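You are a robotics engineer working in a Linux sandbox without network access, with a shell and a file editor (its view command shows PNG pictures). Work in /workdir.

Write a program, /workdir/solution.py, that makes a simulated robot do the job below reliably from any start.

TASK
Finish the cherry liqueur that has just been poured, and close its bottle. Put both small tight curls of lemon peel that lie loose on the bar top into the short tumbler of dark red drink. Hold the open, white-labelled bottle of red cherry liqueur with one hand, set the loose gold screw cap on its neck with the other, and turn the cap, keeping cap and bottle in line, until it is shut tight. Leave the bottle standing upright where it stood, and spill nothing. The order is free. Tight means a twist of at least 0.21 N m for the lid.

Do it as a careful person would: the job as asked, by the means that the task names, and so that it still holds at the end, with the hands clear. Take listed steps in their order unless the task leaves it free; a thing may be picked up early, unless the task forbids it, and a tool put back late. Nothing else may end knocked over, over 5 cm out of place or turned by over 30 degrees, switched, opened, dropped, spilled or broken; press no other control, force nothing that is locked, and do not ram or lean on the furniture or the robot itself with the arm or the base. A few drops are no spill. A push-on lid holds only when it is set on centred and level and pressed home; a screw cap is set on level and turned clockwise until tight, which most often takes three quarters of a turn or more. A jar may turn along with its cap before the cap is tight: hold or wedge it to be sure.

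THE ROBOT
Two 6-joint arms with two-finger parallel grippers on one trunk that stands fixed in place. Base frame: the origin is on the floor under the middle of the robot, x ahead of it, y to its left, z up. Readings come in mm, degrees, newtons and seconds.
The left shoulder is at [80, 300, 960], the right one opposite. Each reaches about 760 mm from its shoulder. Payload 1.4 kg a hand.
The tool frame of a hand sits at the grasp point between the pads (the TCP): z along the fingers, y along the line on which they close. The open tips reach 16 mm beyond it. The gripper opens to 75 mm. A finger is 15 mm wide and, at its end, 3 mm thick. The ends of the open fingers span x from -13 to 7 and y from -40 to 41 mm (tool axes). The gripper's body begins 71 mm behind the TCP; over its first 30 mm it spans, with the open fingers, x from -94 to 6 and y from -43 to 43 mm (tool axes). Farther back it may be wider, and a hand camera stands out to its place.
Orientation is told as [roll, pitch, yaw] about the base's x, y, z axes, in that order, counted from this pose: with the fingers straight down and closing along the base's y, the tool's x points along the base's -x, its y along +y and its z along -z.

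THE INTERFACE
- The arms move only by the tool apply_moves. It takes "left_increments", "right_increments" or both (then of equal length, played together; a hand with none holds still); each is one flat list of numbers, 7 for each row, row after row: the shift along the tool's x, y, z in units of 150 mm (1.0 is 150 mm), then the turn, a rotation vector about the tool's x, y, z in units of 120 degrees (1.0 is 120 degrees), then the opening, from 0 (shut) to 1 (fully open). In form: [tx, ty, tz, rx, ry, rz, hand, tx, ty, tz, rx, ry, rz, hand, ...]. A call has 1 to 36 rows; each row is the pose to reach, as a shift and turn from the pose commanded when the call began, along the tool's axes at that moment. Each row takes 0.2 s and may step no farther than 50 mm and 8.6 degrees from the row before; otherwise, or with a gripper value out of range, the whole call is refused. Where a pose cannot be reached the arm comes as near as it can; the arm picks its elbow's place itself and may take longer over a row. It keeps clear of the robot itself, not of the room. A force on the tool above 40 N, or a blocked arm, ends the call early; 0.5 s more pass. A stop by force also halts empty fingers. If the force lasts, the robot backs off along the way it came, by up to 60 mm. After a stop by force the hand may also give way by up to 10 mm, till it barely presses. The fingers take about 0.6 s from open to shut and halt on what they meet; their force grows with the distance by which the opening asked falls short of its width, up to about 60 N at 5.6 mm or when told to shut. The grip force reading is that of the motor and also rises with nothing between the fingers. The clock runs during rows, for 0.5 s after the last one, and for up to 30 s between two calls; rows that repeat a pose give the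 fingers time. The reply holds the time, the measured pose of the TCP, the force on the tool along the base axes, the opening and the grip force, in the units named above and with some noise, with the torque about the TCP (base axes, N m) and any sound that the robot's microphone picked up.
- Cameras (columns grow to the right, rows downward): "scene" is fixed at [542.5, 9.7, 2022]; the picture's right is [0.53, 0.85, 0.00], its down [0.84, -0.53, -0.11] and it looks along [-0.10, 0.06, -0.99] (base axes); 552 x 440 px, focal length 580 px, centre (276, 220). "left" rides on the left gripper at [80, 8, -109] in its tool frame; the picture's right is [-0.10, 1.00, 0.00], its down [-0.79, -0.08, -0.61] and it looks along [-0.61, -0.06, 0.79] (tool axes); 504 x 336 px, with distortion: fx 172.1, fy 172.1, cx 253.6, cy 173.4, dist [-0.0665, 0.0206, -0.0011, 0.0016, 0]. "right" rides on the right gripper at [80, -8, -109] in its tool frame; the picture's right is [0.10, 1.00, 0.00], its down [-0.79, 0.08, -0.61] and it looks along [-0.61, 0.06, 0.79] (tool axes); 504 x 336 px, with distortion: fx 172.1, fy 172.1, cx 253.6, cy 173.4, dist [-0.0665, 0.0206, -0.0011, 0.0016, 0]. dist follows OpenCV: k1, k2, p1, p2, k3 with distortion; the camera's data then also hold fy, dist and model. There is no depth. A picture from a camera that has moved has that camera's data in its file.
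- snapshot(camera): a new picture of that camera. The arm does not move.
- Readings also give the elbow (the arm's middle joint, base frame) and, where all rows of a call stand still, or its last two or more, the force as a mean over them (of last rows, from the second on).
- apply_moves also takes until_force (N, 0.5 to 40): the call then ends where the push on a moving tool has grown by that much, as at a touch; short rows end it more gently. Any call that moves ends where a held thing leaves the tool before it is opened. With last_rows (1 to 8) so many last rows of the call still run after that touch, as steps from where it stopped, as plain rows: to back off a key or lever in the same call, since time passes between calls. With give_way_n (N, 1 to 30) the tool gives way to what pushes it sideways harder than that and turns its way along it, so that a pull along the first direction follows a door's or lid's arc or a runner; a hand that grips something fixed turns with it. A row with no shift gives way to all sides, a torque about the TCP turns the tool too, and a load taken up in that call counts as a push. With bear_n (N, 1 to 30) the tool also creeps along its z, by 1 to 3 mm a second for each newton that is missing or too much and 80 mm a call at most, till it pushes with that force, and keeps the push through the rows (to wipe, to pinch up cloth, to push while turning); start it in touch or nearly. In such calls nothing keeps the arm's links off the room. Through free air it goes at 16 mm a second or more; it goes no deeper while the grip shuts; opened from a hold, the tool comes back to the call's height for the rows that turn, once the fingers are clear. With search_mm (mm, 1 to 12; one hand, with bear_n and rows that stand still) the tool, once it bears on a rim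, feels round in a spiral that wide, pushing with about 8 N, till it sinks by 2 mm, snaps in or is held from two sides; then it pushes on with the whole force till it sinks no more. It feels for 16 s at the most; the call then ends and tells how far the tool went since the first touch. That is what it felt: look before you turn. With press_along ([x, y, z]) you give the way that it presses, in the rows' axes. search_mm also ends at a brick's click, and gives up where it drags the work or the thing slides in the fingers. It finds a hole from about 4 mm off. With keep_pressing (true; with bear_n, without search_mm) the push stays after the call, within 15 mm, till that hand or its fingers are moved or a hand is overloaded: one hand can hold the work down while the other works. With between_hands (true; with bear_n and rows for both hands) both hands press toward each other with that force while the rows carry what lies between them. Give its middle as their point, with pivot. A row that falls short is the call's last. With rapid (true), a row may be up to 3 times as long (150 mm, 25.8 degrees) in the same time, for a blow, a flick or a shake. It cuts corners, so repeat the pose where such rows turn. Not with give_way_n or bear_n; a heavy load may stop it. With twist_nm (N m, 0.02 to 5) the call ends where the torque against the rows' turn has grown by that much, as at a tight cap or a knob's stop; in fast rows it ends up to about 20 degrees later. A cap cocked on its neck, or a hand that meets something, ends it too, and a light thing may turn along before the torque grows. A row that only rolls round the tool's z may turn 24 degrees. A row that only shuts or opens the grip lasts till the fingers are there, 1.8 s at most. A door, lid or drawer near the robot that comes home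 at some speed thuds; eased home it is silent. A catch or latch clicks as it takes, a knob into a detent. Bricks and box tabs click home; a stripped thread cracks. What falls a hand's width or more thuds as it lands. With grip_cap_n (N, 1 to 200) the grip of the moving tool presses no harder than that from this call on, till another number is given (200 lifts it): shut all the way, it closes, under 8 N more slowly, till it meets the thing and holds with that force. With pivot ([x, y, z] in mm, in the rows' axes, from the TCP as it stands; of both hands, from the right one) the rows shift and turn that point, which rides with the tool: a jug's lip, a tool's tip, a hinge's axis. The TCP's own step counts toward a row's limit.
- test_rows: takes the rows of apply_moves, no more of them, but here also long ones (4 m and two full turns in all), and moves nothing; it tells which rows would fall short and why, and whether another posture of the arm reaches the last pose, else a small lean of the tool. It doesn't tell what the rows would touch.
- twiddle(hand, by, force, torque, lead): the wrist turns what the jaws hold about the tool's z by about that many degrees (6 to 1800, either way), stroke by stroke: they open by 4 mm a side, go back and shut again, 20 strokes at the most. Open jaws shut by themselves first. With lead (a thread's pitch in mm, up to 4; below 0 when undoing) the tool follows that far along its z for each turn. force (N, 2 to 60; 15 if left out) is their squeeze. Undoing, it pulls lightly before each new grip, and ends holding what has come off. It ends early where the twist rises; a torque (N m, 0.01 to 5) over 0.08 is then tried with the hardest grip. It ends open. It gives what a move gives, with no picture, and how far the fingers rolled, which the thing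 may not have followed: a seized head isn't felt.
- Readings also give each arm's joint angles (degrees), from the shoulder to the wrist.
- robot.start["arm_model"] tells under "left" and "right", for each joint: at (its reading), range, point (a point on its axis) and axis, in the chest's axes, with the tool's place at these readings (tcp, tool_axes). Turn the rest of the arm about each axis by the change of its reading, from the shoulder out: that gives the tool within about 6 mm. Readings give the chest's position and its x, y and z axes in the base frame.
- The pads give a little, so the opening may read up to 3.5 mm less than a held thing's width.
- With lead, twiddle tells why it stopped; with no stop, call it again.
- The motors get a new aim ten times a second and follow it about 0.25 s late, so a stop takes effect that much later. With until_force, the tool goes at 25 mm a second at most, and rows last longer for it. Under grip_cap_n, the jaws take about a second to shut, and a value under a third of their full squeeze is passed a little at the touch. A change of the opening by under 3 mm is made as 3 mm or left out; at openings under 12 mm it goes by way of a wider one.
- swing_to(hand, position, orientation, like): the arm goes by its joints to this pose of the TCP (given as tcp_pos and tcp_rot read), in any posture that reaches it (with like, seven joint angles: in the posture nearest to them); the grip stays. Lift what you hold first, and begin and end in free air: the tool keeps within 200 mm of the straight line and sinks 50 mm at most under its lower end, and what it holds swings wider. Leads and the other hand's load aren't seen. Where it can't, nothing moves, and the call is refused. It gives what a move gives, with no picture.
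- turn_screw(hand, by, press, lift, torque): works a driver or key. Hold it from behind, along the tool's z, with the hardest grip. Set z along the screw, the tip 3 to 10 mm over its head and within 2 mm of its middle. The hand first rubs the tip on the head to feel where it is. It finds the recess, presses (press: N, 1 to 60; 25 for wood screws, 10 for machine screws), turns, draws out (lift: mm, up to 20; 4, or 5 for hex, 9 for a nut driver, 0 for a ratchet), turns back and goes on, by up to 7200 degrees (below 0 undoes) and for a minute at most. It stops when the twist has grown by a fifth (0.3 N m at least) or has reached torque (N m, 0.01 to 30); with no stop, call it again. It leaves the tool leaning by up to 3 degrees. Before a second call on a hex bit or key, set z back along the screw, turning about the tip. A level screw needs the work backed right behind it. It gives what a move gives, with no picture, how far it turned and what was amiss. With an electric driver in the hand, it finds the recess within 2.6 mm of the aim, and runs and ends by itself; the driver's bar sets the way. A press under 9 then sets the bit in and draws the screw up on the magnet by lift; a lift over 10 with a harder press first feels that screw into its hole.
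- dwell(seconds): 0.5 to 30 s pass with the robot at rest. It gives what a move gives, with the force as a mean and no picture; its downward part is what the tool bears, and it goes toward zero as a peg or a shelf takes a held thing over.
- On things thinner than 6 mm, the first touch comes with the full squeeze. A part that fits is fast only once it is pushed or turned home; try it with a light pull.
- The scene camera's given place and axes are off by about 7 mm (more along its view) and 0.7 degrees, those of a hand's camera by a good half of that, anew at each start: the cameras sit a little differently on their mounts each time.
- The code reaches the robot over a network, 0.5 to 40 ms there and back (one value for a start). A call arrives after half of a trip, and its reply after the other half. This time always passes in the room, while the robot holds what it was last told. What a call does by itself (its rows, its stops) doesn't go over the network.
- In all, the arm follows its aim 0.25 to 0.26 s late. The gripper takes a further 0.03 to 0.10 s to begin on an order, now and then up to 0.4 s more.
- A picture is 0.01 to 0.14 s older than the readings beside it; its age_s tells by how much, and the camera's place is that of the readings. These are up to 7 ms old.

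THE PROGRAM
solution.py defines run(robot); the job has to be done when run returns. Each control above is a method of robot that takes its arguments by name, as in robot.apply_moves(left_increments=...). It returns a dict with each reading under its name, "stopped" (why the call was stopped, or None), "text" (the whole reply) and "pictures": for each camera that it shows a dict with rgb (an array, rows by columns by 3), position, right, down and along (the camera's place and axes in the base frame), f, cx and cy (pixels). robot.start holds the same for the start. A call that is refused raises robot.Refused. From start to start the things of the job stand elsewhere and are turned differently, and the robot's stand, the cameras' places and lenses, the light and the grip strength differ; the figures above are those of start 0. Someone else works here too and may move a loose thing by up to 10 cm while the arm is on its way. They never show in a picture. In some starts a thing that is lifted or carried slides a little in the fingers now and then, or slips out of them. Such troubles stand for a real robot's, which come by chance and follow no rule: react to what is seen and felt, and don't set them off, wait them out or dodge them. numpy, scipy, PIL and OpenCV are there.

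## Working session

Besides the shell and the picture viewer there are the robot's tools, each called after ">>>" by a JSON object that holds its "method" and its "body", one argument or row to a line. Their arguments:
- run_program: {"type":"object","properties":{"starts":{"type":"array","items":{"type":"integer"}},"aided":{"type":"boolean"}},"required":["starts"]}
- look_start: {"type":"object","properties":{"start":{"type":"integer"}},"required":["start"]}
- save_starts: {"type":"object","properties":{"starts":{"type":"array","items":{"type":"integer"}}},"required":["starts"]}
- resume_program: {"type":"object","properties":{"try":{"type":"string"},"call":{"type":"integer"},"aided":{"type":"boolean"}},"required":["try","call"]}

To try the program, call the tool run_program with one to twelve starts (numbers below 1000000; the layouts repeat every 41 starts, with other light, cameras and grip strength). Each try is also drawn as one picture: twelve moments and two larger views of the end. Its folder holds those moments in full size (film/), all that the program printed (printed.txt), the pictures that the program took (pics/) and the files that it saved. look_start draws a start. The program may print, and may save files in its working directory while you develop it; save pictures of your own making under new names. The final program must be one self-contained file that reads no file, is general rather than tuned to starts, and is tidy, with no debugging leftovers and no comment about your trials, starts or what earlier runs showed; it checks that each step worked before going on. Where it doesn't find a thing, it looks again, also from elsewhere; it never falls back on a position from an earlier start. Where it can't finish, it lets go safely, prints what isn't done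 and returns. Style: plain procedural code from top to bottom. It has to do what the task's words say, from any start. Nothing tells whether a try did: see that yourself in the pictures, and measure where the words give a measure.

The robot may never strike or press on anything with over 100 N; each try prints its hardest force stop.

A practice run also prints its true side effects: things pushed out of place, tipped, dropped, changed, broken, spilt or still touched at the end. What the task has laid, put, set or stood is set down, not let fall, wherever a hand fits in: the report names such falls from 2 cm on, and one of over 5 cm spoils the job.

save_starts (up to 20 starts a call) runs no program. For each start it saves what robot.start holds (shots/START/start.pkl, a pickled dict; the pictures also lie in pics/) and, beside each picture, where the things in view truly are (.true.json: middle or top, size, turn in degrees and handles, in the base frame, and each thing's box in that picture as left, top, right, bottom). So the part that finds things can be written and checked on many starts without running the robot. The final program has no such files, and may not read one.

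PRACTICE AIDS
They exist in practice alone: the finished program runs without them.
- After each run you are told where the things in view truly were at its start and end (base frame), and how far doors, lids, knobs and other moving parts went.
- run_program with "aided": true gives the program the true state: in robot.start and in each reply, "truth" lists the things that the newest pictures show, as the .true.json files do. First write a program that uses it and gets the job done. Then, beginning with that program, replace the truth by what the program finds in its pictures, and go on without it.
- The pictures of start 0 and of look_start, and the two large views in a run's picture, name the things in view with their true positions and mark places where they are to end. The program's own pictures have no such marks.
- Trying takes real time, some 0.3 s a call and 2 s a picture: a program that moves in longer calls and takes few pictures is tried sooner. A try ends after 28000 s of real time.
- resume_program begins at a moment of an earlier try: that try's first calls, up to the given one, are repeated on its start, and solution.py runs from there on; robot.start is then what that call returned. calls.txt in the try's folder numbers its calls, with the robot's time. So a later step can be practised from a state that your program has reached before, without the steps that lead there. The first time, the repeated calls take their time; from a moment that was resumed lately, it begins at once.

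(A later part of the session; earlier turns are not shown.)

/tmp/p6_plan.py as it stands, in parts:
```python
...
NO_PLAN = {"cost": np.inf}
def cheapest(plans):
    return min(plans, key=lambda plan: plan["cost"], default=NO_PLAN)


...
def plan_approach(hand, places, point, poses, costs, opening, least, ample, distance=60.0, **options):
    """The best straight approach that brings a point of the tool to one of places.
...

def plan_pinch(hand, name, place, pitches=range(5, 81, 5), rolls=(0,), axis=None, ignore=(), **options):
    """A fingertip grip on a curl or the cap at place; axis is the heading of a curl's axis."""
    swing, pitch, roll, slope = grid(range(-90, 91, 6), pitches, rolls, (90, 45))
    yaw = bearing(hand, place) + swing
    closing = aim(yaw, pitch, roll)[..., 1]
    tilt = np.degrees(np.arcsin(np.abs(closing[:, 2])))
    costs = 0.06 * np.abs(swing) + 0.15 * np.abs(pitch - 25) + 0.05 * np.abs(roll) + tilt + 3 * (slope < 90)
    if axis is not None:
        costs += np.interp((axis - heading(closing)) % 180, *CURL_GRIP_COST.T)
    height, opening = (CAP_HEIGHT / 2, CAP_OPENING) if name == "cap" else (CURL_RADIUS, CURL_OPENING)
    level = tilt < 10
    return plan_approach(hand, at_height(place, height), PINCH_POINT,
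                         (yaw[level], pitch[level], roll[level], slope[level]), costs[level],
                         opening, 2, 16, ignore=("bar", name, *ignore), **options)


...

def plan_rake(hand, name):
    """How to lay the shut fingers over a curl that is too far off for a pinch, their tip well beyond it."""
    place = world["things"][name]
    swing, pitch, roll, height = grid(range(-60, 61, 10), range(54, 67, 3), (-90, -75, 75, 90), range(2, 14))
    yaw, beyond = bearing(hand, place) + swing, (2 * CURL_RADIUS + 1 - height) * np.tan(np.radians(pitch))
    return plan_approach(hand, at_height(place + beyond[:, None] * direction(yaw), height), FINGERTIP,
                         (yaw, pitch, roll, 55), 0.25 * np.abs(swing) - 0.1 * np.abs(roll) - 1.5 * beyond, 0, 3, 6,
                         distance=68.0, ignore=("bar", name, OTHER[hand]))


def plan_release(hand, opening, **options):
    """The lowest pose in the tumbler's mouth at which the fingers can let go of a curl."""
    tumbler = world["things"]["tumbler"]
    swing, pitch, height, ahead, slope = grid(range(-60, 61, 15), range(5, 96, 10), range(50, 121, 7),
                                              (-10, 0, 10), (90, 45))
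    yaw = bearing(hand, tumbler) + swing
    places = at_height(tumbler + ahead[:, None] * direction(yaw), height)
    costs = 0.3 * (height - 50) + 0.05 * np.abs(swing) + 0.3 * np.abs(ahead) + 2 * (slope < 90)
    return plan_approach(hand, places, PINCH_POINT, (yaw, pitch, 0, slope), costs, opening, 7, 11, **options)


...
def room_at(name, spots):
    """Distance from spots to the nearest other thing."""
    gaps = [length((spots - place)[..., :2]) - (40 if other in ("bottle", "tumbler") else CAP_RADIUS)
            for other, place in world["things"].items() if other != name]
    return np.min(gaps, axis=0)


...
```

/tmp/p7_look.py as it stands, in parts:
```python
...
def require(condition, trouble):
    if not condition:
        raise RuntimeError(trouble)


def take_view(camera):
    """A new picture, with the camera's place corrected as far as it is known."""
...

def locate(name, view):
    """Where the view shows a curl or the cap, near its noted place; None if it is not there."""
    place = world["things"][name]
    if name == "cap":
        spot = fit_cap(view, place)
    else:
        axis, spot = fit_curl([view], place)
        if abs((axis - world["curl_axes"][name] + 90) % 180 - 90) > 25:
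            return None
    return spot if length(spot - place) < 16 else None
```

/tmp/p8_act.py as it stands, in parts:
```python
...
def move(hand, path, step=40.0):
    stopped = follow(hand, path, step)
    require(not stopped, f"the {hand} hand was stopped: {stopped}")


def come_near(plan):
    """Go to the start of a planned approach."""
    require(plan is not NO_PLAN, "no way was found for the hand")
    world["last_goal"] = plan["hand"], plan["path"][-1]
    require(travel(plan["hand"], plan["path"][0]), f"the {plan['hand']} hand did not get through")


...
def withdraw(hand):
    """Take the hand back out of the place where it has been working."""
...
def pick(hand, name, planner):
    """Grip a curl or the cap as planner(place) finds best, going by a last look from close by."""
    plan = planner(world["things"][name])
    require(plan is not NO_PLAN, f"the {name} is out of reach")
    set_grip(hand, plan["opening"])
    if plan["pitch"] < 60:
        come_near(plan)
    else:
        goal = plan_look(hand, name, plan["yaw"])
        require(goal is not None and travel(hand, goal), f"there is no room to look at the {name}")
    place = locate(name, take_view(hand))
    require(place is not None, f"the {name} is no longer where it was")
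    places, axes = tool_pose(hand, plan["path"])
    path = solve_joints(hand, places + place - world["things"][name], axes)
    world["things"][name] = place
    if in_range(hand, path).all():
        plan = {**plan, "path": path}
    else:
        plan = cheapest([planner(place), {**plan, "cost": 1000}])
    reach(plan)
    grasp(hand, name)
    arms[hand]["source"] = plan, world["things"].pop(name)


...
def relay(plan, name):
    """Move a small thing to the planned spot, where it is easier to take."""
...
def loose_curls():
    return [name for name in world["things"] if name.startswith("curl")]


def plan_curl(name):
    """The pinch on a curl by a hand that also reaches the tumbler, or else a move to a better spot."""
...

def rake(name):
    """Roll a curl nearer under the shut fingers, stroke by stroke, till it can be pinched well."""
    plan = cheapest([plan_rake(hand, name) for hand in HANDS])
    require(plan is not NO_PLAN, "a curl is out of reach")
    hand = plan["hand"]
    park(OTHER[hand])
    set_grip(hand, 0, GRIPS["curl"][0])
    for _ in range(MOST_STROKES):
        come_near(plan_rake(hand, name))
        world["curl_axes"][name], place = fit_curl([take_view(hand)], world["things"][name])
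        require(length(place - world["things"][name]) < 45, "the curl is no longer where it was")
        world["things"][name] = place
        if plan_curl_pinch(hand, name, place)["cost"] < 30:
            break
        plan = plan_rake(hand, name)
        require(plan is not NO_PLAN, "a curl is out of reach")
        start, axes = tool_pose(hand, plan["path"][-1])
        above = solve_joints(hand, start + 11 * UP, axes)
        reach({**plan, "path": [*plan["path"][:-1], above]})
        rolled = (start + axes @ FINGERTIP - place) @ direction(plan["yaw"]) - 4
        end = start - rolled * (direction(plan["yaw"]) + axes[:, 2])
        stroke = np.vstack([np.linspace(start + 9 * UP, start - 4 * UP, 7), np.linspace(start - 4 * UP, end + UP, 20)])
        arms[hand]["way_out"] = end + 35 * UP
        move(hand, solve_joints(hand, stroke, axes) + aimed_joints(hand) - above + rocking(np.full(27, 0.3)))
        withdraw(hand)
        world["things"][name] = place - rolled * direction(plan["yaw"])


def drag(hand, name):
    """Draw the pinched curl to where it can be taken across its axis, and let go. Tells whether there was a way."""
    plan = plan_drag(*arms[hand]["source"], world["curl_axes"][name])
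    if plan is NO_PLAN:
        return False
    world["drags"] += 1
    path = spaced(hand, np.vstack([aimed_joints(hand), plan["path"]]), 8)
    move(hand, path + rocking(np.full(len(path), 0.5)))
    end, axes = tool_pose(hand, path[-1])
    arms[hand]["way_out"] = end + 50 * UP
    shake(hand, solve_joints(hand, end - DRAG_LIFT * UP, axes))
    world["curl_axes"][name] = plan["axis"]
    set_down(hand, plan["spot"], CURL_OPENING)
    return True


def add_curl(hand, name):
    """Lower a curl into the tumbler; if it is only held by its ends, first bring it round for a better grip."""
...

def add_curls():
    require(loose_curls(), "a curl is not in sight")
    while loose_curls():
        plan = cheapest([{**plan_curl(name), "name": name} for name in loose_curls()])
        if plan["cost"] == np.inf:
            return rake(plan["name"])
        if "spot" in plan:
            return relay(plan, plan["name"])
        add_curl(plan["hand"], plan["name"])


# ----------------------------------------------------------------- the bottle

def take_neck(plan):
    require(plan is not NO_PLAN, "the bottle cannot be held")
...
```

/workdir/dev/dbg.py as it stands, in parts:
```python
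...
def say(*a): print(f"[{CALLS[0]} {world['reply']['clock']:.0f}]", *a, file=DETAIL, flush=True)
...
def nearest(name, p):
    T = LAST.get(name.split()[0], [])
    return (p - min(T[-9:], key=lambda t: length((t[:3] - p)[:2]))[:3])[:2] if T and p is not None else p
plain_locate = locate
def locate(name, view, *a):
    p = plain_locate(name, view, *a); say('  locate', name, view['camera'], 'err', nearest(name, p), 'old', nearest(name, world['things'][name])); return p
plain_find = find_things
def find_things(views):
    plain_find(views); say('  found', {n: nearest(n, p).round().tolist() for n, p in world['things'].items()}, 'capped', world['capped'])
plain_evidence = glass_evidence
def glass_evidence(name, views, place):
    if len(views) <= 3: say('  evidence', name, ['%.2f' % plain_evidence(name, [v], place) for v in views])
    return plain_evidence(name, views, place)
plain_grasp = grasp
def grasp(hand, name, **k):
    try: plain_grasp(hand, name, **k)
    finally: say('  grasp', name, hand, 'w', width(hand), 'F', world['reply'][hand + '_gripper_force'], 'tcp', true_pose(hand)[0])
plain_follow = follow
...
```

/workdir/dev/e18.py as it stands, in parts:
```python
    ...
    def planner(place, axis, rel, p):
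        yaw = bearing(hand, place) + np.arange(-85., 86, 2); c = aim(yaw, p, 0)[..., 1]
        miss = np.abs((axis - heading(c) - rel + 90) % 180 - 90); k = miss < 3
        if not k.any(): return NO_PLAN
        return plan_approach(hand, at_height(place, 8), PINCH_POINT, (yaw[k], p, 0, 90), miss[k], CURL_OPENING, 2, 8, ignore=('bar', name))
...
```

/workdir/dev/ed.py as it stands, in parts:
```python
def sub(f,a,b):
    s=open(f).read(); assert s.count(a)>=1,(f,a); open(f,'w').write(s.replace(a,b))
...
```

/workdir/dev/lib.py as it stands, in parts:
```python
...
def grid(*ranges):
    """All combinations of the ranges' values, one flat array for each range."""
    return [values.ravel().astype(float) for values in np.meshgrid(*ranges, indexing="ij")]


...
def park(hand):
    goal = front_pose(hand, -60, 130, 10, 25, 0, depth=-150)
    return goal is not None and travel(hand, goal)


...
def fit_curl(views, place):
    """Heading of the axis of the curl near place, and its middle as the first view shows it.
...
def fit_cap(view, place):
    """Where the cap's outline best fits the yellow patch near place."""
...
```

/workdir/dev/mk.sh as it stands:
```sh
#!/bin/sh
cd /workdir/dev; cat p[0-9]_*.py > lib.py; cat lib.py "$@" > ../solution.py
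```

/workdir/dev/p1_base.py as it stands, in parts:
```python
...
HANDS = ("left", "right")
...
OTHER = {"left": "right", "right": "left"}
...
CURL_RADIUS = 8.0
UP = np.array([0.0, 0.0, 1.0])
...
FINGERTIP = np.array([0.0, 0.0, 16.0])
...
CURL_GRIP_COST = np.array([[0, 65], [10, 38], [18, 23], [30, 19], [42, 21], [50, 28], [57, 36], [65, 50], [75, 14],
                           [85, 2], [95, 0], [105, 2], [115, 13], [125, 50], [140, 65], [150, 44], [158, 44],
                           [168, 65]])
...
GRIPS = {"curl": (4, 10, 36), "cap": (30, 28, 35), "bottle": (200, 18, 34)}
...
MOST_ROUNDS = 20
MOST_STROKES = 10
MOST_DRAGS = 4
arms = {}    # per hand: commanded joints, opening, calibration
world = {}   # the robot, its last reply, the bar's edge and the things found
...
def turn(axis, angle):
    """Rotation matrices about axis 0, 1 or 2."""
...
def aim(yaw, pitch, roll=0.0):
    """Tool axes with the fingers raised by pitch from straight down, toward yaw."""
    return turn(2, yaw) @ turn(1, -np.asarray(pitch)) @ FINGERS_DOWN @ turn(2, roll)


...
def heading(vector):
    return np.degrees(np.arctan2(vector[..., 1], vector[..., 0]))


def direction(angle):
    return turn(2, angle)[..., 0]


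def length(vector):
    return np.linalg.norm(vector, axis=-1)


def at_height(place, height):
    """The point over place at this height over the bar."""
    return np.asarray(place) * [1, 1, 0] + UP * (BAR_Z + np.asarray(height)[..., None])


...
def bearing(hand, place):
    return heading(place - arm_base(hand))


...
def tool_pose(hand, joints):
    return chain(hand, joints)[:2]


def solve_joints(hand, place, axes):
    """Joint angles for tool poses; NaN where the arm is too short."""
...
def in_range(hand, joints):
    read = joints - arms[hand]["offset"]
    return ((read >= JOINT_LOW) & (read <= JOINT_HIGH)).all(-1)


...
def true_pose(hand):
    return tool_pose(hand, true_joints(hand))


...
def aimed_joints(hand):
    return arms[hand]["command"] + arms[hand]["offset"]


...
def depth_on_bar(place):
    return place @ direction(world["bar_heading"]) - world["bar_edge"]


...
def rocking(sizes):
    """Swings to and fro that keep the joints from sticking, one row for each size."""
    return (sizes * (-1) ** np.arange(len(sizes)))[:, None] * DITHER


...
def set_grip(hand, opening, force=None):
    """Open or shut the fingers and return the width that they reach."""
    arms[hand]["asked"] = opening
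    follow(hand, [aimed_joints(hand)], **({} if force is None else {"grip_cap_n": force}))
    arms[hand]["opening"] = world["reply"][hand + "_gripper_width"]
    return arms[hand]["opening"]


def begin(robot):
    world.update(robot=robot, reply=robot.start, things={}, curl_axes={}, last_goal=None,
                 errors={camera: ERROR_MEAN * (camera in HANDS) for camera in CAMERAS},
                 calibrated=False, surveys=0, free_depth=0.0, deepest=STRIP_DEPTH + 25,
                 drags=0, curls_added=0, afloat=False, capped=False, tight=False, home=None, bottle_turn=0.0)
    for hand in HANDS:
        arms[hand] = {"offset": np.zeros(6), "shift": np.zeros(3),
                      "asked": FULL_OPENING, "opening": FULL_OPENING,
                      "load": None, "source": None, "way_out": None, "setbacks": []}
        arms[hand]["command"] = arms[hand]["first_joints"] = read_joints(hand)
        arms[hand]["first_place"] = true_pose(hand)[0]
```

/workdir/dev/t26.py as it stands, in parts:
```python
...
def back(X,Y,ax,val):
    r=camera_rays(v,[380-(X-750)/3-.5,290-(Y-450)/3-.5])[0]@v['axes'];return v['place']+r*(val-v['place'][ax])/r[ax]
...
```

```bash
cd /workdir/dev; cat ed.py; python3 - <<'EOF'
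from ed import *
s=open('p8_act.py').read()
a=s.index('def rake('); b=s.index('def drag(')
s=s[:a]+'''def takes_across(plan, name):
    """Whether a planned pinch takes the curl round its middle."""
    return plan is not NO_PLAN and grip_cost(world["curl_axes"][name], plan["yaw"], plan["pitch"], plan["roll"]) < 15


def stroke(plan, name):
    """Roll a curl nearer between the bar and the shut fingers."""
    hand, place = plan["hand"], world["things"][name]
    start, axes = tool_pose(hand, plan["path"][-1])
    above = plan["path"][-1] - [0, 1, 0, 0, 0, 0]
    world["strokes"] += 1
    reach({**plan, "path": [*plan["path"][:-1], above]})
    rolled = (start + axes @ FINGERTIP - place) @ direction(plan["yaw"]) - 4
    end = start - rolled * (direction(plan["yaw"]) + axes[:, 2])
    path = solve_joints(hand, np.linspace(start - 4 * UP, end + UP, 20), axes)
    path = np.vstack([np.linspace(above, path[0], 8)[1:], path])
    arms[hand]["way_out"] = end + 35 * UP
    move(hand, path + aimed_joints(hand) - above + rocking(np.full(len(path), 0.3)))
    withdraw(hand)
    world["things"][name] = place - rolled * direction(plan["yaw"])


def rake(name):
    """Bring a curl nearer, stroke by stroke, till it can be taken across its axis or there is no more room."""
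    while world["strokes"] < MOST_STROKES:
        plan = cheapest([plan_rake(hand, name) for hand in HANDS])
        if plan is NO_PLAN:
            return
        hand = plan["hand"]
        park(OTHER[hand])
        set_grip(hand, 0, GRIPS["curl"][0])
        come_near(plan)
        world["curl_axes"][name], place = fit_curl([take_view(hand)], world["things"][name])
        require(length(place - world["things"][name]) < 45, "the curl is no longer where it was")
        world["things"][name] = place
        plan = plan_rake(hand, name)
        if plan is NO_PLAN or takes_across(plan_curl(name), name):
            return
        stroke(plan, name)


'''+s[b:]
a=s.index('def add_curls('); b=s.index('# ----------------------------------------------------------------- the bottle')
s=s[:a]+'''def add_curls():
    require(loose_curls(), "a curl is not in sight")
    while loose_curls():
        name = min(loose_curls(), key=lambda name: plan_curl(name)["cost"])
        if not takes_across(plan_curl(name), name):
            rake(name)
        plan = plan_curl(name)
        require(plan is not NO_PLAN, "a curl is out of reach")
        if "spot" in plan:
            return relay(plan, name)
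        add_curl(plan["hand"], name)


'''+s[b:]
open('p8_act.py','w').write(s)
sub('p8_act.py','''    place = locate(name, take_view(hand))
    require(place is not None, f"the {name} is no longer where it was")
    places, axes = tool_pose(hand, plan["path"])
    path = solve_joints(hand, places + place - world["things"][name], axes)
    world["things"][name] = place
    if in_range(hand, path).all():
        plan = {**plan, "path": path}
    else:
        plan = cheapest([planner(place), {**plan, "cost": 1000}])
''','''    shift, turned = locate(name, take_view(hand), 16)
    places, axes = tool_pose(hand, plan["path"])
    path = solve_joints(hand, places + shift, axes)
    if turned < 12 and in_range(hand, path).all():
        plan = {**plan, "path": path}
    else:
        plan = cheapest([planner(world["things"][name]), {**plan, "cost": 1000}])
''')
sub('p8_act.py','''        world["curl_axes"][name], place = fit_curl([take_view(hand)], world["things"][name])
        require(length(place - world["things"][name]) < 45, "the curl is no longer where it was")
        world["things"][name] = place
''','''        locate(name, take_view(hand), 45)
''')
s=open('p7_look.py').read()
a=s.index('def locate(')
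s=s[:a]+'''def locate(name, view, limit):
    """Note where the view shows a curl or the cap. Returns its shift, which must be under limit, and its turn."""
    noted, turned = world["things"][name], 0.0
    if name == "cap":
        place = fit_cap(view, noted)
    else:
        axis, place = fit_curl([view], noted)
        turned = abs((axis - world["curl_axes"][name] + 90) % 180 - 90)
        world["curl_axes"][name] = axis
    require(length(place - noted) < limit, f"the {name} is no longer where it was")
    world["things"][name] = place
    return place - noted, turned
'''
open('p7_look.py','w').write(s)
sub('p6_plan.py','''        costs += np.interp((axis - heading(closing)) % 180, *CURL_GRIP_COST.T)
''','''        costs += grip_cost(axis, yaw, pitch, roll)
''')
sub('p6_plan.py','''def plan_pinch(hand''','''def grip_cost(axis, yaw, pitch, roll):
    return np.interp((axis - heading(aim(yaw, pitch, roll)[..., 1])) % 180, *CURL_GRIP_COST.T)


def plan_pinch(hand''')
s=open('p6_plan.py').read()
a=s.index('def plan_rake('); b=s.index('def plan_release(')
s=s[:a]+'''def plan_rake(hand, name):
    """How to lay the shut fingers over a curl, their tip well beyond it, where it has room to roll back."""
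    place = world["things"][name]
    swing, pitch, roll, height = grid(range(-60, 61, 10), range(54, 67, 3), (-90, -75, 75, 90), range(2, 14))
    yaw, beyond = bearing(hand, place) + swing, (2 * CURL_RADIUS + 1 - height) * np.tan(np.radians(pitch))
    skew = (world["curl_axes"][name] - yaw) % 180 - 90
    costs = 0.2 * np.abs(swing) + 0.2 * np.abs(skew) - 0.1 * np.abs(roll) - 1.5 * beyond
    ends = place - 35 * direction(yaw)
    costs[(depth_on_bar(ends) < 45) | (room_at(name, ends) < 15)] = np.inf
    return plan_approach(hand, at_height(place + beyond[:, None] * direction(yaw), height), FINGERTIP,
                         (yaw, pitch, roll, 55), costs, 0, 3, 6, distance=68.0, ignore=("bar", name, OTHER[hand]))


'''+s[b:]
open('p6_plan.py','w').write(s)
sub('p1_base.py','drags=0, curls_added','strokes=0, drags=0, curls_added')
sub('p1_base.py','MOST_STROKES = 10','MOST_STROKES = 20')
sub('dbg.py','''def locate(name, view, *a):
    p = plain_locate(name, view, *a); say('  locate', name, view['camera'], 'err', nearest(name, p), 'old', nearest(name, world['things'][name])); return p''','''def locate(name, view, *a):
    old = world['things'][name]
    try: return plain_locate(name, view, *a)
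    finally: say('  locate', name, view['camera'], 'err', nearest(name, world['things'][name]), 'old', nearest(name, old), 'axis', world['curl_axes'].get(name))
plain_stroke = stroke
def stroke(plan, name):
    old = world['things'][name]; plain_stroke(plan, name)
    say('  stroke', plan['hand'], 'skew %.0f' % ((world['curl_axes'][name] - plan['yaw']) % 180 - 90), 'from', old[:2], 'to', world['things'][name][:2], 'depth %.0f' % depth_on_bar(world['things'][name]))
plain_reach = reach
def reach(plan):
    plain_reach(plan); world['plan'] = plan''')
sub('dbg.py',"""'tcp', true_pose(hand)[0])""","""'tcp', true_pose(hand)[0], *(['rel %.0f pitch %d' % ((world['curl_axes'][name] - heading(true_pose(hand)[1][:, 1])) % 180, world['plan']['pitch'])] if name in world['curl_axes'] else []))""")
EOF
cat > c27.py <<'EOF'

plain_undone = undone
def undone():
    return {k: v for k, v in plain_undone().items() if k is add_curls}
EOF
sh mk.sh; python3 lint.py; cat m.sh; sed -n 1,60p mock.py
```

```text
def sub(f,a,b):
    s=open(f).read(); assert s.count(a)>=1,(f,a); open(f,'w').write(s.replace(a,b))
def block(f,a,b,new):
    s=open(f).read();i=s.index(a);j=s.index(b,i) if b else len(s);open(f,'w').write(s[:i]+new+s[j:])
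unused function run
undefined set()
long [] lines 1815
python t34.py "$@" 2>&1 | cut -c1-220 | awk '{ if ($0 !~ /turn -?[0-9]+ Done.$/ || $11>0 || $9>15) print; else n++ } END {print n, "plain"}'
"""kinematic mock: runs the program's logic with perfect perception"""
import lib,json,pickle,sys,time
from lib import *
from fake import truth,Fake
np.set_printoptions(suppress=True,precision=0,linewidth=200)
AX={}
def layout(s):
    T=truth(s)
    for s2 in (s+41,s+82,s+123):
        try: T+=[x for x in truth(s2) if not any(x['centre']==y['centre'] for y in T)]
        except FileNotFoundError: pass
    dr=[x for x in json.load(open(f'/workdir/shots/{s}/pics/000_scene.true.json'))['things'] if 'drawer' in x['name']]
    edge=np.array(dr[0]['handles'][0])@-np.array(dr[0]['axis'])+25;R={};k=1
    for x in T:
        n={'liqueur bottle':'bottle','tumbler':'tumbler','lid':'cap','lemon twist':'curl'}.get(x['name'])
        if n=='curl': n+=' %d'%k;k+=1;AX[n]=x['yaw']
        if n=='cap' and x['centre'][2]>940: continue
        if n: R[n]=np.array(x['centre'],float)
    if 'cap' not in R: R['cap']=np.array([edge+120,250,931])
    R['bottle'][2]=920+190
    return 45.0 if s==25 else 0.0,edge,R
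class Mock(Fake):
    Refused=ValueError
    def __init__(s,n):
        Fake.__init__(s,n);s.head,s.edge,s.T=layout(n);s.held={};s.gap=(99,'');s.twist=0;s.floor=0
    def apply_moves(s,left_increments=None,right_increments=None,**k):
        h='left' if left_increments is not None else 'right';inc=np.reshape(left_increments or right_increments,(-1,7))
        assert len(inc)<=36 and np.isfinite(inc).all()
        d=np.diff(np.vstack([np.zeros(7),inc]),axis=0);assert length(d[:,:3]).max()*150<=50 and length(d[:,3:6]).max()*120<=8.7,d
        if getattr(s,'lift',0): s.r=dict(s.r);s.r[s.lh+'_tcp_pos']=s.r[s.lh+'_tcp_pos']-[0,0,s.lift];s.lift=0
        s.lh=h;n0=len(s.log);R0=true_pose(h)[1];r=Fake.apply_moves(s,left_increments,right_increments);r['text']='';r['stopped']=None;r['clock']=s.rows*.2+s.calls*.5;r.setdefault('left_moment',np.zeros(3));r.setdefault('right_moment',np.zeros(3))
        Q=np.array([q for _,q in s.log[n0:]]);assert ((Q>JOINT_LOW-4)&(Q<JOINT_HIGH+4)).all(),Q.round()
        p,R=tool_pose(h,Q[-1]+flex(Q[-1]));r[h+'_moment']=np.zeros(3)
        if inc[-1,6]>0:
            n=s.held.pop(h,[''])[0]
            if n.startswith('curl'): s.T[n][2]=930
        elif h not in s.held:
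            n=min(s.T,key=lambda n:length(s.T[n]-p))
            if length(s.T[n]-p)<15: s.held[h]=n,(s.T[n]-p)@R
        if h in s.held:
            n,o=s.held[h];s.T[n]=p+R@o;r[h+'_gripper_width']={'bottle':24,'cap':31}.get(n,20)
            if n=='cap' and length((s.T[n]-s.T['bottle'])[:2])<8: s.T[n][2]=max(s.T[n][2],920+247)
            s.floor+=int((depth_on_bar(tool_pose(h,Q)[0])<10).sum())
            if n=='cap' and length((s.T[n]-s.T['bottle'])[:2])<5 and s.T[n][2]<920+255:
                s.twist-=heading((R@R0.T)[:,0])
                if s.twist>300 and k.get('twist_nm'): r['stopped']='twist';r['text']='twist'
                r[h+'_moment']=np.array([0,0,.8 if s.twist>300 else .1])
        return r
def install(r):
    def refresh(*a):
        world['things']={n:at_height(p,0) for n,p in r.T.items() if n in('bottle','tumbler') or (p[2]<945 and length((p-r.T['tumbler'])[:2])>40)}
        world['afloat']=True;world['curl_axes']=dict(AX);world['capped']=r.T['cap'][2]>1100
        world['free_depth']=world['deepest']=max(world['deepest'],*(depth_on_bar(p)+30 for p in world['things'].values()))
    lib.find_bar=lambda v:(r.head,r.edge);lib.learn_cameras=lambda v:None;lib.note=lib.trace=lambda *a:None;lib.find_things=refresh
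    lib.cap_middle=lambda h:np.maximum(true_pose(h)[0]+true_pose(h)[1]@CAP_POINT,[-1e4,-1e4,920+249])
    lib.confirm=lambda n,w:None
    lib.take_view=lambda c:{'camera':c}
    lib.locate=lambda name,*a:world['things'][name]
```

```bash
cd /workdir/dev; sh mk.sh dbg.py c27.py; python3 -c "import ast;ast.parse(open('../solution.py').read())"
```

```text
(no output)
```

>>> {"method": "run_program", "body": {
  "starts": [454,457,462,463,464,465,470,473,475,480,481,489],
  "aided": true
}}

```text
start 454: the program ran to its end; ended at 261 s after 132 calls; force stops 0; side effects: none; picture: runs/071_start454/film.png
truly, at the start (base frame, mm): lemon twist middle [613.0, -75.0, 928.0], turned -78.0 degrees; tumbler middle [757.0, -111.0, 966.0], turned -93.0 degrees; lemon twist middle [624.0, 25.0, 928.0], turned 52.0 degrees; liqueur bottle middle [747.0, 94.0, 1046.0], turned 125.0 degrees; lid middle [650.0, 200.0, 931.0], turned 90.0 degrees; middle bar drawer middle [703.0, -250.0, 771.0], slid to 0.0 (shut 0.0, open 320.0); left bar drawer middle [703.0, 440.0, 771.0], slid to 0.0 (shut 0.0, open 320.0)
truly, at the end (base frame, mm): lemon twist middle [741.0, -120.0, 947.0], turned 13.0 degrees; tumbler middle [757.0, -111.0, 966.0], turned -93.0 degrees; lemon twist middle [766.0, -112.0, 940.0], turned 37.0 degrees; liqueur bottle middle [747.0, 94.0, 1046.0], turned 125.0 degrees; lid middle [650.0, 200.0, 931.0], turned 90.0 degrees; left bar drawer middle [703.0, 440.0, 771.0], slid to 0.0 (shut 0.0, open 320.0); middle bar drawer middle [703.0, -250.0, 771.0], slid to 0.0 (shut 0.0, open 320.0)
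truly, parts that move: middle bar drawer slides from 0 (shut) to 320 (open) mm: 0 at the start, 0 to 0 on the way, 0 at the end; left bar drawer slides from 0 (shut) to 320 (open) mm: 0 at the start, 0 to 0 on the way, 0 at the end; lemon juice bottle stopper turns from 0 (shut) to 180 (open) degrees: -157.3 at the start, -157.3 to -157.3 on the way, -157.3 at the end; honey syrup bottle lever turns from 0 (shut) to 135 (open) degrees: 25 at the start, 25 to 25 on the way, 25 at the end; lemon juice bottle lever turns from 0 (shut) to 135 (open) degrees: 24.3 at the start, 24.3 to 24.3 on the way, 24.3 at the end; lemon juice bottle bail turns from 0 (shut) to 170 (open) degrees: 168.1 at the start, 168.1 to 168.1 on the way, 168.1 at the end
Done.

start 457: the program ran to its end; ended at 762 s after 328 calls; force stops 0; side effects: none; picture: runs/071_start457/film.png
truly, at the start (base frame, mm): lemon twist middle [660.0, -199.0, 928.0], turned 117.0 degrees; tumbler middle [527.0, -108.0, 966.0], turned -19.0 degrees; lemon twist middle [603.0, 60.0, 928.0], turned -57.0 degrees; liqueur bottle middle [533.0, 129.0, 1046.0], turned 54.0 degrees; lid middle [600.0, 300.0, 931.0], turned 90.0 degrees; middle bar drawer middle [653.0, -150.0, 771.0], slid to 0.0 (shut 0.0, open 320.0); left bar drawer middle [653.0, 540.0, 771.0], slid to 0.0 (shut 0.0, open 320.0); lemon juice bottle middle [820.0, -356.0, 1014.0], turned 100.0 degrees; lemon juice bottle stopper middle [821.0, -320.0, 1029.0], turned to -157.3 degrees (shut 0.0, open 180.0)
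truly, at the end (base frame, mm): tumbler middle [526.0, -108.0, 966.0], turned -18.0 degrees; liqueur bottle middle [533.0, 129.0, 1046.0], turned 54.0 degrees; lid middle [600.0, 300.0, 931.0], turned 90.0 degrees
truly, parts that move: middle bar drawer slides from 0 (shut) to 320 (open) mm: 0 at the start, 0 to 0 on the way, 0 at the end; left bar drawer slides from 0 (shut) to 320 (open) mm: 0 at the start, 0 to 0 on the way, 0 at the end; lemon juice bottle stopper turns from 0 (shut) to 180 (open) degrees: -157.3 at the start, -157.3 to -157.3 on the way, -157.3 at the end; empty swing-top bottle lever turns from 0 (shut) to 135 (open) degrees: -0 at the start, -0 to -0 on the way, -0 at the end; empty swing-top bottle stopper turns from 0 (shut) to 180 (open) degrees: 0 at the start, 0 to 0 on the way, 0 at the end; empty swing-top bottle bail turns from 0 (shut) to 170 (open) degrees: -0 at the start, -0 to -0 on the way, -0 at the end; lemon juice bottle lever turns from 0 (shut) to 135 (open) degrees: 24.3 at the start, 24.3 to 24.3 on the way, 24.3 at the end; lemon juice bottle bail turns from 0 (shut) to 170 (open) degrees: 168.1 at the start, 168.1 to 168.1 on the way, 168.1 at the end
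Trouble: the curl 2 is no longer where it was
Trouble: the curl 1 is no longer where it was
Done.

start 462: the program ran to its end; ended at 279 s after 133 calls; force stops 0; side effects: none; picture: runs/071_start462/film.png
truly, at the start (base frame, mm): lemon twist middle [642.0, -239.0, 928.0], turned 3.0 degrees; tumbler middle [747.0, -104.0, 966.0], turned 75.0 degrees; lemon twist middle [583.0, 139.0, 928.0], turned -112.0 degrees; liqueur bottle middle [742.0, 233.0, 1046.0], turned 33.0 degrees; lid middle [600.0, 300.0, 931.0], turned 90.0 degrees; middle bar drawer middle [653.0, -150.0, 771.0], slid to 0.0 (shut 0.0, open 320.0); left bar drawer middle [653.0, 540.0, 771.0], slid to 0.0 (shut 0.0, open 320.0); lemon juice bottle middle [820.0, -356.0, 1014.0], turned 100.0 degrees; lemon juice bottle stopper middle [821.0, -320.0, 1029.0], turned to -157.3 degrees (shut 0.0, open 180.0)
truly, at the end (base frame, mm): tumbler middle [747.0, -104.0, 966.0], turned 75.0 degrees; lemon twist middle [745.0, -111.0, 940.0], turned -163.0 degrees; liqueur bottle middle [742.0, 233.0, 1046.0], turned 33.0 degrees; lid middle [600.0, 300.0, 931.0], turned 90.0 degrees
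truly, parts that move: middle bar drawer slides from 0 (shut) to 320 (open) mm: 0 at the start, 0 to 0 on the way, 0 at the end; left bar drawer slides from 0 (shut) to 320 (open) mm: 0 at the start, 0 to 0 on the way, 0 at the end; lemon juice bottle stopper turns from 0 (shut) to 180 (open) degrees: -157.3 at the start, -157.3 to -157.3 on the way, -157.3 at the end; lemon juice bottle lever turns from 0 (shut) to 135 (open) degrees: 24.3 at the start, 24.3 to 24.3 on the way, 24.3 at the end; lemon juice bottle bail turns from 0 (shut) to 170 (open) degrees: 168.1 at the start, 168.1 to 168.1 on the way, 168.1 at the end; honey syrup bottle lever turns from 0 (shut) to 135 (open) degrees: 25 at the start, 25 to 25 on the way, 25 at the end; honey syrup bottle stopper turns from 0 (shut) to 180 (open) degrees: -63.8 at the start, -63.8 to -63.8 on the way, -63.8 at the end; honey syrup bottle bail turns from 0 (shut) to 170 (open) degrees: 160.2 at the start, 160.2 to 160.2 on the way, 160.2 at the end
Done.

start 463: the program ran to its end; ended at 209 s after 110 calls; force stops 0; side effects: none; picture: runs/071_start463/film.png
truly, at the start (base frame, mm): lemon twist middle [496.0, -204.0, 928.0], turned 67.0 degrees; tumbler middle [676.0, -103.0, 966.0], turned 159.0 degrees; lemon twist middle [606.0, 0.0, 928.0], turned 98.0 degrees; liqueur bottle middle [536.0, 177.0, 1046.0], turned -95.0 degrees; lid middle [550.0, 300.0, 931.0], turned 90.0 degrees; middle bar drawer middle [603.0, -150.0, 771.0], slid to 0.0 (shut 0.0, open 320.0); left bar drawer middle [603.0, 540.0, 771.0], slid to 0.0 (shut 0.0, open 320.0)
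truly, at the end (base frame, mm): tumbler middle [676.0, -103.0, 966.0], turned 159.0 degrees; liqueur bottle middle [536.0, 177.0, 1046.0], turned -95.0 degrees; lid middle [550.0, 300.0, 931.0], turned 90.0 degrees
truly, parts that move: middle bar drawer slides from 0 (shut) to 320 (open) mm: 0 at the start, 0 to 0 on the way, 0 at the end; left bar drawer slides from 0 (shut) to 320 (open) mm: 0 at the start, 0 to 0 on the way, 0 at the end; lemon juice bottle lever turns from 0 (shut) to 135 (open) degrees: 24.3 at the start, 24.3 to 24.3 on the way, 24.3 at the end; lemon juice bottle bail turns from 0 (shut) to 170 (open) degrees: 168.1 at the start, 168.1 to 168.1 on the way, 168.1 at the end; lemon juice bottle stopper turns from 0 (shut) to 180 (open) degrees: -157.3 at the start, -157.3 to -157.3 on the way, -157.3 at the end; honey syrup bottle lever turns from 0 (shut) to 135 (open) degrees: 25 at the start, 25 to 25 on the way, 25 at the end; honey syrup bottle bail turns from 0 (shut) to 170 (open) degrees: 160.2 at the start, 160.2 to 160.2 on the way, 160.2 at the end; honey syrup bottle stopper turns from 0 (shut) to 180 (open) degrees: -63.8 at the start, -63.8 to -63.8 on the way, -63.8 at the end
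Done.

start 464: the program ran to its end; ended at 321 s after 150 calls; force stops 0; side effects: none; picture: runs/071_start464/film.png
truly, at the start (base frame, mm): lemon twist middle [709.0, -269.0, 928.0], turned 73.0 degrees; tumbler middle [686.0, -59.0, 966.0], turned -120.0 degrees; lemon twist middle [611.0, -156.0, 928.0], turned 64.0 degrees; liqueur bottle middle [579.0, 105.0, 1046.0], turned 66.0 degrees; lid middle [650.0, 250.0, 931.0], turned 90.0 degrees; middle bar drawer middle [703.0, -200.0, 771.0], slid to 0.0 (shut 0.0, open 320.0); left bar drawer middle [703.0, 490.0, 771.0], slid to 0.0 (shut 0.0, open 320.0)
truly, at the end (base frame, mm): tumbler middle [686.0, -59.0, 966.0], turned -120.0 degrees; liqueur bottle middle [579.0, 105.0, 1046.0], turned 66.0 degrees; lid middle [650.0, 250.0, 931.0], turned 90.0 degrees; left bar drawer middle [703.0, 490.0, 771.0], slid to 0.0 (shut 0.0, open 320.0)
truly, parts that move: middle bar drawer slides from 0 (shut) to 320 (open) mm: 0 at the start, 0 to 0 on the way, 0 at the end; left bar drawer slides from 0 (shut) to 320 (open) mm: 0 at the start, 0 to 0 on the way, 0 at the end; lemon juice bottle stopper turns from 0 (shut) to 180 (open) degrees: -157.3 at the start, -157.3 to -157.3 on the way, -157.3 at the end; lemon juice bottle lever turns from 0 (shut) to 135 (open) degrees: 24.3 at the start, 24.3 to 24.3 on the way, 24.3 at the end; lemon juice bottle bail turns from 0 (shut) to 170 (open) degrees: 168.1 at the start, 168.1 to 168.1 on the way, 168.1 at the end; honey syrup bottle lever turns from 0 (shut) to 135 (open) degrees: 25 at the start, 25 to 25 on the way, 25 at the end; honey syrup bottle bail turns from 0 (shut) to 170 (open) degrees: 160.2 at the start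, 160.2 to 160.2 on the way, 160.2 at the end; honey syrup bottle stopper turns from 0 (shut) to 180 (open) degrees: -63.8 at the start, -63.8 to -63.8 on the way, -63.8 at the end
Done.

start 465: the program ran to its end; ended at 253 s after 123 calls; force stops 0; side effects: none; picture: runs/071_start465/film.png
truly, at the start (base frame, mm): lemon twist middle [620.0, -158.0, 928.0], turned -77.0 degrees; tumbler middle [607.0, -17.0, 966.0], turned -180.0 degrees; lemon twist middle [585.0, 102.0, 928.0], turned -142.0 degrees; liqueur bottle middle [602.0, 200.0, 1046.0], turned -99.0 degrees; lid middle [600.0, 300.0, 931.0], turned 90.0 degrees; middle bar drawer middle [653.0, -150.0, 771.0], slid to 0.0 (shut 0.0, open 320.0); left bar drawer middle [653.0, 540.0, 771.0], slid to 0.0 (shut 0.0, open 320.0); lemon juice bottle middle [820.0, -356.0, 1014.0], turned 100.0 degrees; lemon juice bottle stopper middle [821.0, -320.0, 1029.0], turned to -157.3 degrees (shut 0.0, open 180.0)
truly, at the end (base frame, mm): tumbler middle [607.0, -17.0, 966.0], turned -180.0 degrees; liqueur bottle middle [602.0, 200.0, 1046.0], turned -99.0 degrees; lid middle [600.0, 300.0, 931.0], turned 90.0 degrees
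truly, parts that move: middle bar drawer slides from 0 (shut) to 320 (open) mm: 0 at the start, 0 to 0 on the way, 0 at the end; left bar drawer slides from 0 (shut) to 320 (open) mm: 0 at the start, 0 to 0 on the way, 0 at the end; lemon juice bottle stopper turns from 0 (shut) to 180 (open) degrees: -157.3 at the start, -157.3 to -157.3 on the way, -157.3 at the end; lemon juice bottle bail turns from 0 (shut) to 170 (open) degrees: 168.1 at the start, 168.1 to 168.1 on the way, 168.1 at the end; lemon juice bottle lever turns from 0 (shut) to 135 (open) degrees: 24.3 at the start, 24.3 to 24.3 on the way, 24.3 at the end; honey syrup bottle lever turns from 0 (shut) to 135 (open) degrees: 25 at the start, 25 to 25 on the way, 25 at the end; honey syrup bottle bail turns from 0 (shut) to 170 (open) degrees: 160.2 at the start, 160.2 to 160.2 on the way, 160.2 at the end
Done.

start 470: the program ran to its end; ended at 422 s after 198 calls; force stops 0; side effects: none; picture: runs/071_start470/film.png
truly, at the start (base frame, mm): lemon twist middle [789.0, -206.0, 928.0], turned 117.0 degrees; tumbler middle [722.0, -109.0, 966.0], turned -163.0 degrees; lemon twist middle [623.0, -185.0, 928.0], turned 25.0 degrees; liqueur bottle middle [615.0, 36.0, 1046.0], turned 105.0 degrees; lid middle [650.0, 200.0, 931.0], turned 90.0 degrees; middle bar drawer middle [703.0, -250.0, 771.0], slid to 0.0 (shut 0.0, open 320.0); left bar drawer middle [703.0, 440.0, 771.0], slid to 0.0 (shut 0.0, open 320.0)
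truly, at the end (base frame, mm): lemon twist middle [701.0, -111.0, 940.0], turned 138.0 degrees; tumbler middle [722.0, -109.0, 966.0], turned -163.0 degrees; liqueur bottle middle [615.0, 36.0, 1046.0], turned 105.0 degrees; lid middle [650.0, 200.0, 931.0], turned 90.0 degrees; left bar drawer middle [703.0, 440.0, 771.0], slid to 0.0 (shut 0.0, open 320.0); middle bar drawer middle [703.0, -250.0, 771.0], slid to 0.0 (shut 0.0, open 320.0)
truly, parts that move: middle bar drawer slides from 0 (shut) to 320 (open) mm: 0 at the start, 0 to 0 on the way, 0 at the end; left bar drawer slides from 0 (shut) to 320 (open) mm: 0 at the start, 0 to 0 on the way, 0 at the end; empty swing-top bottle lever turns from 0 (shut) to 135 (open) degrees: -0 at the start, -0 to -0 on the way, -0 at the end; empty swing-top bottle stopper turns from 0 (shut) to 180 (open) degrees: 0 at the start, 0 to 0 on the way, 0 at the end; lemon juice bottle stopper turns from 0 (shut) to 180 (open) degrees: -157.3 at the start, -157.3 to -157.3 on the way, -157.3 at the end; lemon juice bottle bail turns from 0 (shut) to 170 (open) degrees: 168.1 at the start, 168.1 to 168.1 on the way, 168.1 at the end; lemon juice bottle lever turns from 0 (shut) to 135 (open) degrees: 24.3 at the start, 24.3 to 24.3 on the way, 24.3 at the end; honey syrup bottle stopper turns from 0 (shut) to 180 (open) degrees: -63.8 at the start, -63.8 to -63.8 on the way, -63.8 at the end
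Done.

start 473: the program ran to its end; ended at 297 s after 137 calls; force stops 0; side effects: none; picture: runs/071_start473/film.png
truly, at the start (base frame, mm): tumbler middle [593.0, -107.0, 966.0], turned 89.0 degrees; lemon twist middle [575.0, -55.0, 928.0], turned -1.0 degrees; liqueur bottle middle [706.0, 22.0, 1046.0], turned -125.0 degrees; lid middle [600.0, 250.0, 931.0], turned 90.0 degrees; middle bar drawer middle [653.0, -200.0, 771.0], slid to 0.0 (shut 0.0, open 320.0); left bar drawer middle [653.0, 490.0, 771.0], slid to 0.0 (shut 0.0, open 320.0); lemon juice bottle middle [820.0, -406.0, 1014.0], turned 100.0 degrees
truly, at the end (base frame, mm): tumbler middle [593.0, -107.0, 966.0], turned 89.0 degrees; liqueur bottle middle [706.0, 22.0, 1046.0], turned -125.0 degrees; lid middle [600.0, 250.0, 931.0], turned 90.0 degrees
truly, parts that move: middle bar drawer slides from 0 (shut) to 320 (open) mm: 0 at the start, 0 to 0 on the way, 0 at the end; left bar drawer slides from 0 (shut) to 320 (open) mm: 0 at the start, 0 to 0 on the way, 0 at the end; lemon juice bottle lever turns from 0 (shut) to 135 (open) degrees: 24.3 at the start, 24.3 to 24.3 on the way, 24.3 at the end; lemon juice bottle bail turns from 0 (shut) to 170 (open) degrees: 168.1 at the start, 168.1 to 168.1 on the way, 168.1 at the end; lemon juice bottle stopper turns from 0 (shut) to 180 (open) degrees: -157.3 at the start, -157.3 to -157.3 on the way, -157.3 at the end; honey syrup bottle lever turns from 0 (shut) to 135 (open) degrees: 25 at the start, 25 to 25 on the way, 25 at the end; honey syrup bottle bail turns from 0 (shut) to 170 (open) degrees: 160.2 at the start, 160.2 to 160.2 on the way, 160.2 at the end; honey syrup bottle stopper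 turns from 0 (shut) to 180 (open) degrees: -63.8 at the start, -63.8 to -63.8 on the way, -63.8 at the end
Done.

start 475: the program ran to its end; ended at 330 s after 147 calls; force stops 0; side effects: none; picture: runs/071_start475/film.png
truly, at the start (base frame, mm): lemon twist middle [604.0, -109.0, 928.0], turned 122.0 degrees; tumbler middle [716.0, 23.0, 966.0], turned -180.0 degrees; lemon twist middle [607.0, 96.0, 928.0], turned 7.0 degrees; liqueur bottle middle [676.0, 232.0, 1046.0], turned 158.0 degrees; lid middle [600.0, 300.0, 931.0], turned 90.0 degrees; middle bar drawer middle [653.0, -150.0, 771.0], slid to 0.0 (shut 0.0, open 320.0); left bar drawer middle [653.0, 540.0, 771.0], slid to 0.0 (shut 0.0, open 320.0); lemon juice bottle middle [820.0, -356.0, 1014.0], turned 100.0 degrees
truly, at the end (base frame, mm): tumbler middle [716.0, 23.0, 966.0], turned -180.0 degrees; lemon twist middle [728.0, 8.0, 940.0], turned 21.0 degrees; liqueur bottle middle [676.0, 232.0, 1046.0], turned 158.0 degrees; lid middle [600.0, 300.0, 931.0], turned 90.0 degrees
truly, parts that move: middle bar drawer slides from 0 (shut) to 320 (open) mm: 0 at the start, 0 to 0 on the way, 0 at the end; left bar drawer slides from 0 (shut) to 320 (open) mm: 0 at the start, 0 to 0 on the way, 0 at the end; lemon juice bottle stopper turns from 0 (shut) to 180 (open) degrees: -157.3 at the start, -157.3 to -157.3 on the way, -157.3 at the end; honey syrup bottle lever turns from 0 (shut) to 135 (open) degrees: 25 at the start, 25 to 25 on the way, 25 at the end; honey syrup bottle bail turns from 0 (shut) to 170 (open) degrees: 160.2 at the start, 160.2 to 160.2 on the way, 160.2 at the end; lemon juice bottle bail turns from 0 (shut) to 170 (open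) degrees: 168.1 at the start, 168.1 to 168.1 on the way, 168.1 at the end; lemon juice bottle lever turns from 0 (shut) to 135 (open) degrees: 24.3 at the start, 24.3 to 24.3 on the way, 24.3 at the end
Done.

start 480: the program ran to its end; ended at 667 s after 299 calls; force stops 0; side effects: none; picture: runs/071_start480/film.png
truly, at the start (base frame, mm): lemon twist middle [637.0, -277.0, 928.0], turned 110.0 degrees; tumbler middle [532.0, -172.0, 966.0], turned -80.0 degrees; lemon twist middle [585.0, 3.0, 928.0], turned 77.0 degrees; liqueur bottle middle [486.0, -1.0, 1046.0], turned 150.0 degrees; lid middle [550.0, 300.0, 931.0], turned 90.0 degrees; middle bar drawer middle [603.0, -150.0, 771.0], slid to 0.0 (shut 0.0, open 320.0); left bar drawer middle [603.0, 540.0, 771.0], slid to 0.0 (shut 0.0, open 320.0)
truly, at the end (base frame, mm): tumbler middle [532.0, -172.0, 966.0], turned -80.0 degrees; liqueur bottle middle [486.0, -1.0, 1046.0], turned 150.0 degrees; lid middle [550.0, 300.0, 931.0], turned 90.0 degrees
truly, parts that move: middle bar drawer slides from 0 (shut) to 320 (open) mm: 0 at the start, 0 to 0 on the way, 0 at the end; left bar drawer slides from 0 (shut) to 320 (open) mm: 0 at the start, 0 to 0 on the way, 0 at the end; lemon juice bottle lever turns from 0 (shut) to 135 (open) degrees: 24.3 at the start, 24.3 to 24.3 on the way, 24.3 at the end; lemon juice bottle bail turns from 0 (shut) to 170 (open) degrees: 168.1 at the start, 168.1 to 168.1 on the way, 168.1 at the end; lemon juice bottle stopper turns from 0 (shut) to 180 (open) degrees: -157.3 at the start, -157.3 to -157.3 on the way, -157.3 at the end; honey syrup bottle stopper turns from 0 (shut) to 180 (open) degrees: -63.8 at the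 start, -63.8 to -63.8 on the way, -63.8 at the end; honey syrup bottle bail turns from 0 (shut) to 170 (open) degrees: 160.2 at the start, 160.2 to 160.2 on the way, 160.2 at the end; honey syrup bottle lever turns from 0 (shut) to 135 (open) degrees: 25 at the start, 25 to 25 on the way, 25 at the end
Trouble: the curl 1 is no longer where it was
Done.

start 481: the program ran to its end; ended at 580 s after 277 calls; force stops 0; side effects: none; picture: runs/071_start481/film.png
truly, at the start (base frame, mm): lemon twist middle [612.0, -98.0, 928.0], turned -145.0 degrees; tumbler middle [500.0, -72.0, 966.0], turned -142.0 degrees; lemon twist middle [492.0, 154.0, 928.0], turned -162.0 degrees; liqueur bottle middle [428.0, 136.0, 1046.0], turned 95.0 degrees; lid middle [500.0, 250.0, 931.0], turned 90.0 degrees; middle bar drawer middle [553.0, -200.0, 771.0], slid to 0.0 (shut 0.0, open 320.0); left bar drawer middle [553.0, 490.0, 771.0], slid to 0.0 (shut 0.0, open 320.0); lemon juice bottle middle [720.0, -406.0, 1014.0], turned 100.0 degrees; lemon juice bottle stopper middle [721.0, -370.0, 1029.0], turned to -157.3 degrees (shut 0.0, open 180.0)
truly, at the end (base frame, mm): tumbler middle [500.0, -72.0, 966.0], turned -142.0 degrees; lemon twist middle [475.0, 149.0, 928.0], turned 141.0 degrees; liqueur bottle middle [428.0, 136.0, 1046.0], turned 95.0 degrees; lid middle [500.0, 250.0, 931.0], turned 90.0 degrees
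truly, parts that move: middle bar drawer slides from 0 (shut) to 320 (open) mm: 0 at the start, 0 to 0 on the way, 0 at the end; left bar drawer slides from 0 (shut) to 320 (open) mm: 0 at the start, 0 to 0 on the way, 0 at the end; lemon juice bottle stopper turns from 0 (shut) to 180 (open) degrees: -157.3 at the start, -157.3 to -157.3 on the way, -157.3 at the end; lemon juice bottle lever turns from 0 (shut) to 135 (open) degrees: 24.3 at the start, 24.3 to 24.3 on the way, 24.3 at the end; lemon juice bottle bail turns from 0 (shut) to 170 (open) degrees: 168.1 at the start, 168.1 to 168.1 on the way, 168.1 at the end; honey syrup bottle stopper turns from 0 (shut) to 180 (open) degrees: -63.8 at the start, -63.8 to -63.8 on the way, -63.8 at the end; honey syrup bottle lever turns from 0 (shut) to 135 (open) degrees: 25 at the start, 25 to 25 on the way, 25 at the end; empty swing-top bottle lever turns from 0 (shut) to 135 (open) degrees: -0 at the start, -0 to -0 on the way, -0 at the end
Trouble: the curl 2 is no longer where it was
Trouble: a curl is out of reach
Trouble: a curl is not in sight
Not done: the curls are not both in the drink

start 489: the program ran to its end; ended at 518 s after 236 calls; force stops 0; side effects: none; picture: runs/071_start489/film.png
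truly, at the start (base frame, mm): lemon twist middle [688.0, -224.0, 928.0], turned 133.0 degrees; tumbler middle [662.0, -12.0, 966.0], turned -109.0 degrees; lemon twist middle [516.0, 18.0, 928.0], turned 0.0 degrees; liqueur bottle middle [585.0, 137.0, 1046.0], turned -178.0 degrees; lid middle [600.0, 250.0, 931.0], turned 90.0 degrees; middle bar drawer middle [653.0, -200.0, 771.0], slid to 0.0 (shut 0.0, open 320.0); left bar drawer middle [653.0, 490.0, 771.0], slid to 0.0 (shut 0.0, open 320.0)
truly, at the end (base frame, mm): tumbler middle [662.0, -12.0, 966.0], turned -109.0 degrees; liqueur bottle middle [585.0, 137.0, 1046.0], turned -178.0 degrees; lid middle [600.0, 250.0, 931.0], turned 90.0 degrees; left bar drawer middle [653.0, 490.0, 771.0], slid to 0.0 (shut 0.0, open 320.0)
truly, parts that move: middle bar drawer slides from 0 (shut) to 320 (open) mm: 0 at the start, 0 to 0 on the way, 0 at the end; left bar drawer slides from 0 (shut) to 320 (open) mm: 0 at the start, 0 to 0 on the way, 0 at the end; lemon juice bottle lever turns from 0 (shut) to 135 (open) degrees: 24.3 at the start, 24.3 to 24.3 on the way, 24.3 at the end; lemon juice bottle bail turns from 0 (shut) to 170 (open) degrees: 168.1 at the start, 168.1 to 168.1 on the way, 168.1 at the end; lemon juice bottle stopper turns from 0 (shut) to 180 (open) degrees: -157.3 at the start, -157.3 to -157.3 on the way, -157.3 at the end; honey syrup bottle lever turns from 0 (shut) to 135 (open) degrees: 25 at the start, 25 to 25 on the way, 25 at the end; honey syrup bottle stopper turns from 0 (shut) to 180 (open) degrees: -63.8 at the start, -63.8 to -63.8 on the way, -63.8 at the end; honey syrup bottle bail turns from 0 (shut) to 170 (open) degrees: 160.2 at the start, 160.2 to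 160.2 on the way, 160.2 at the end
Trouble: the curl 2 is no longer where it was
Done.
```

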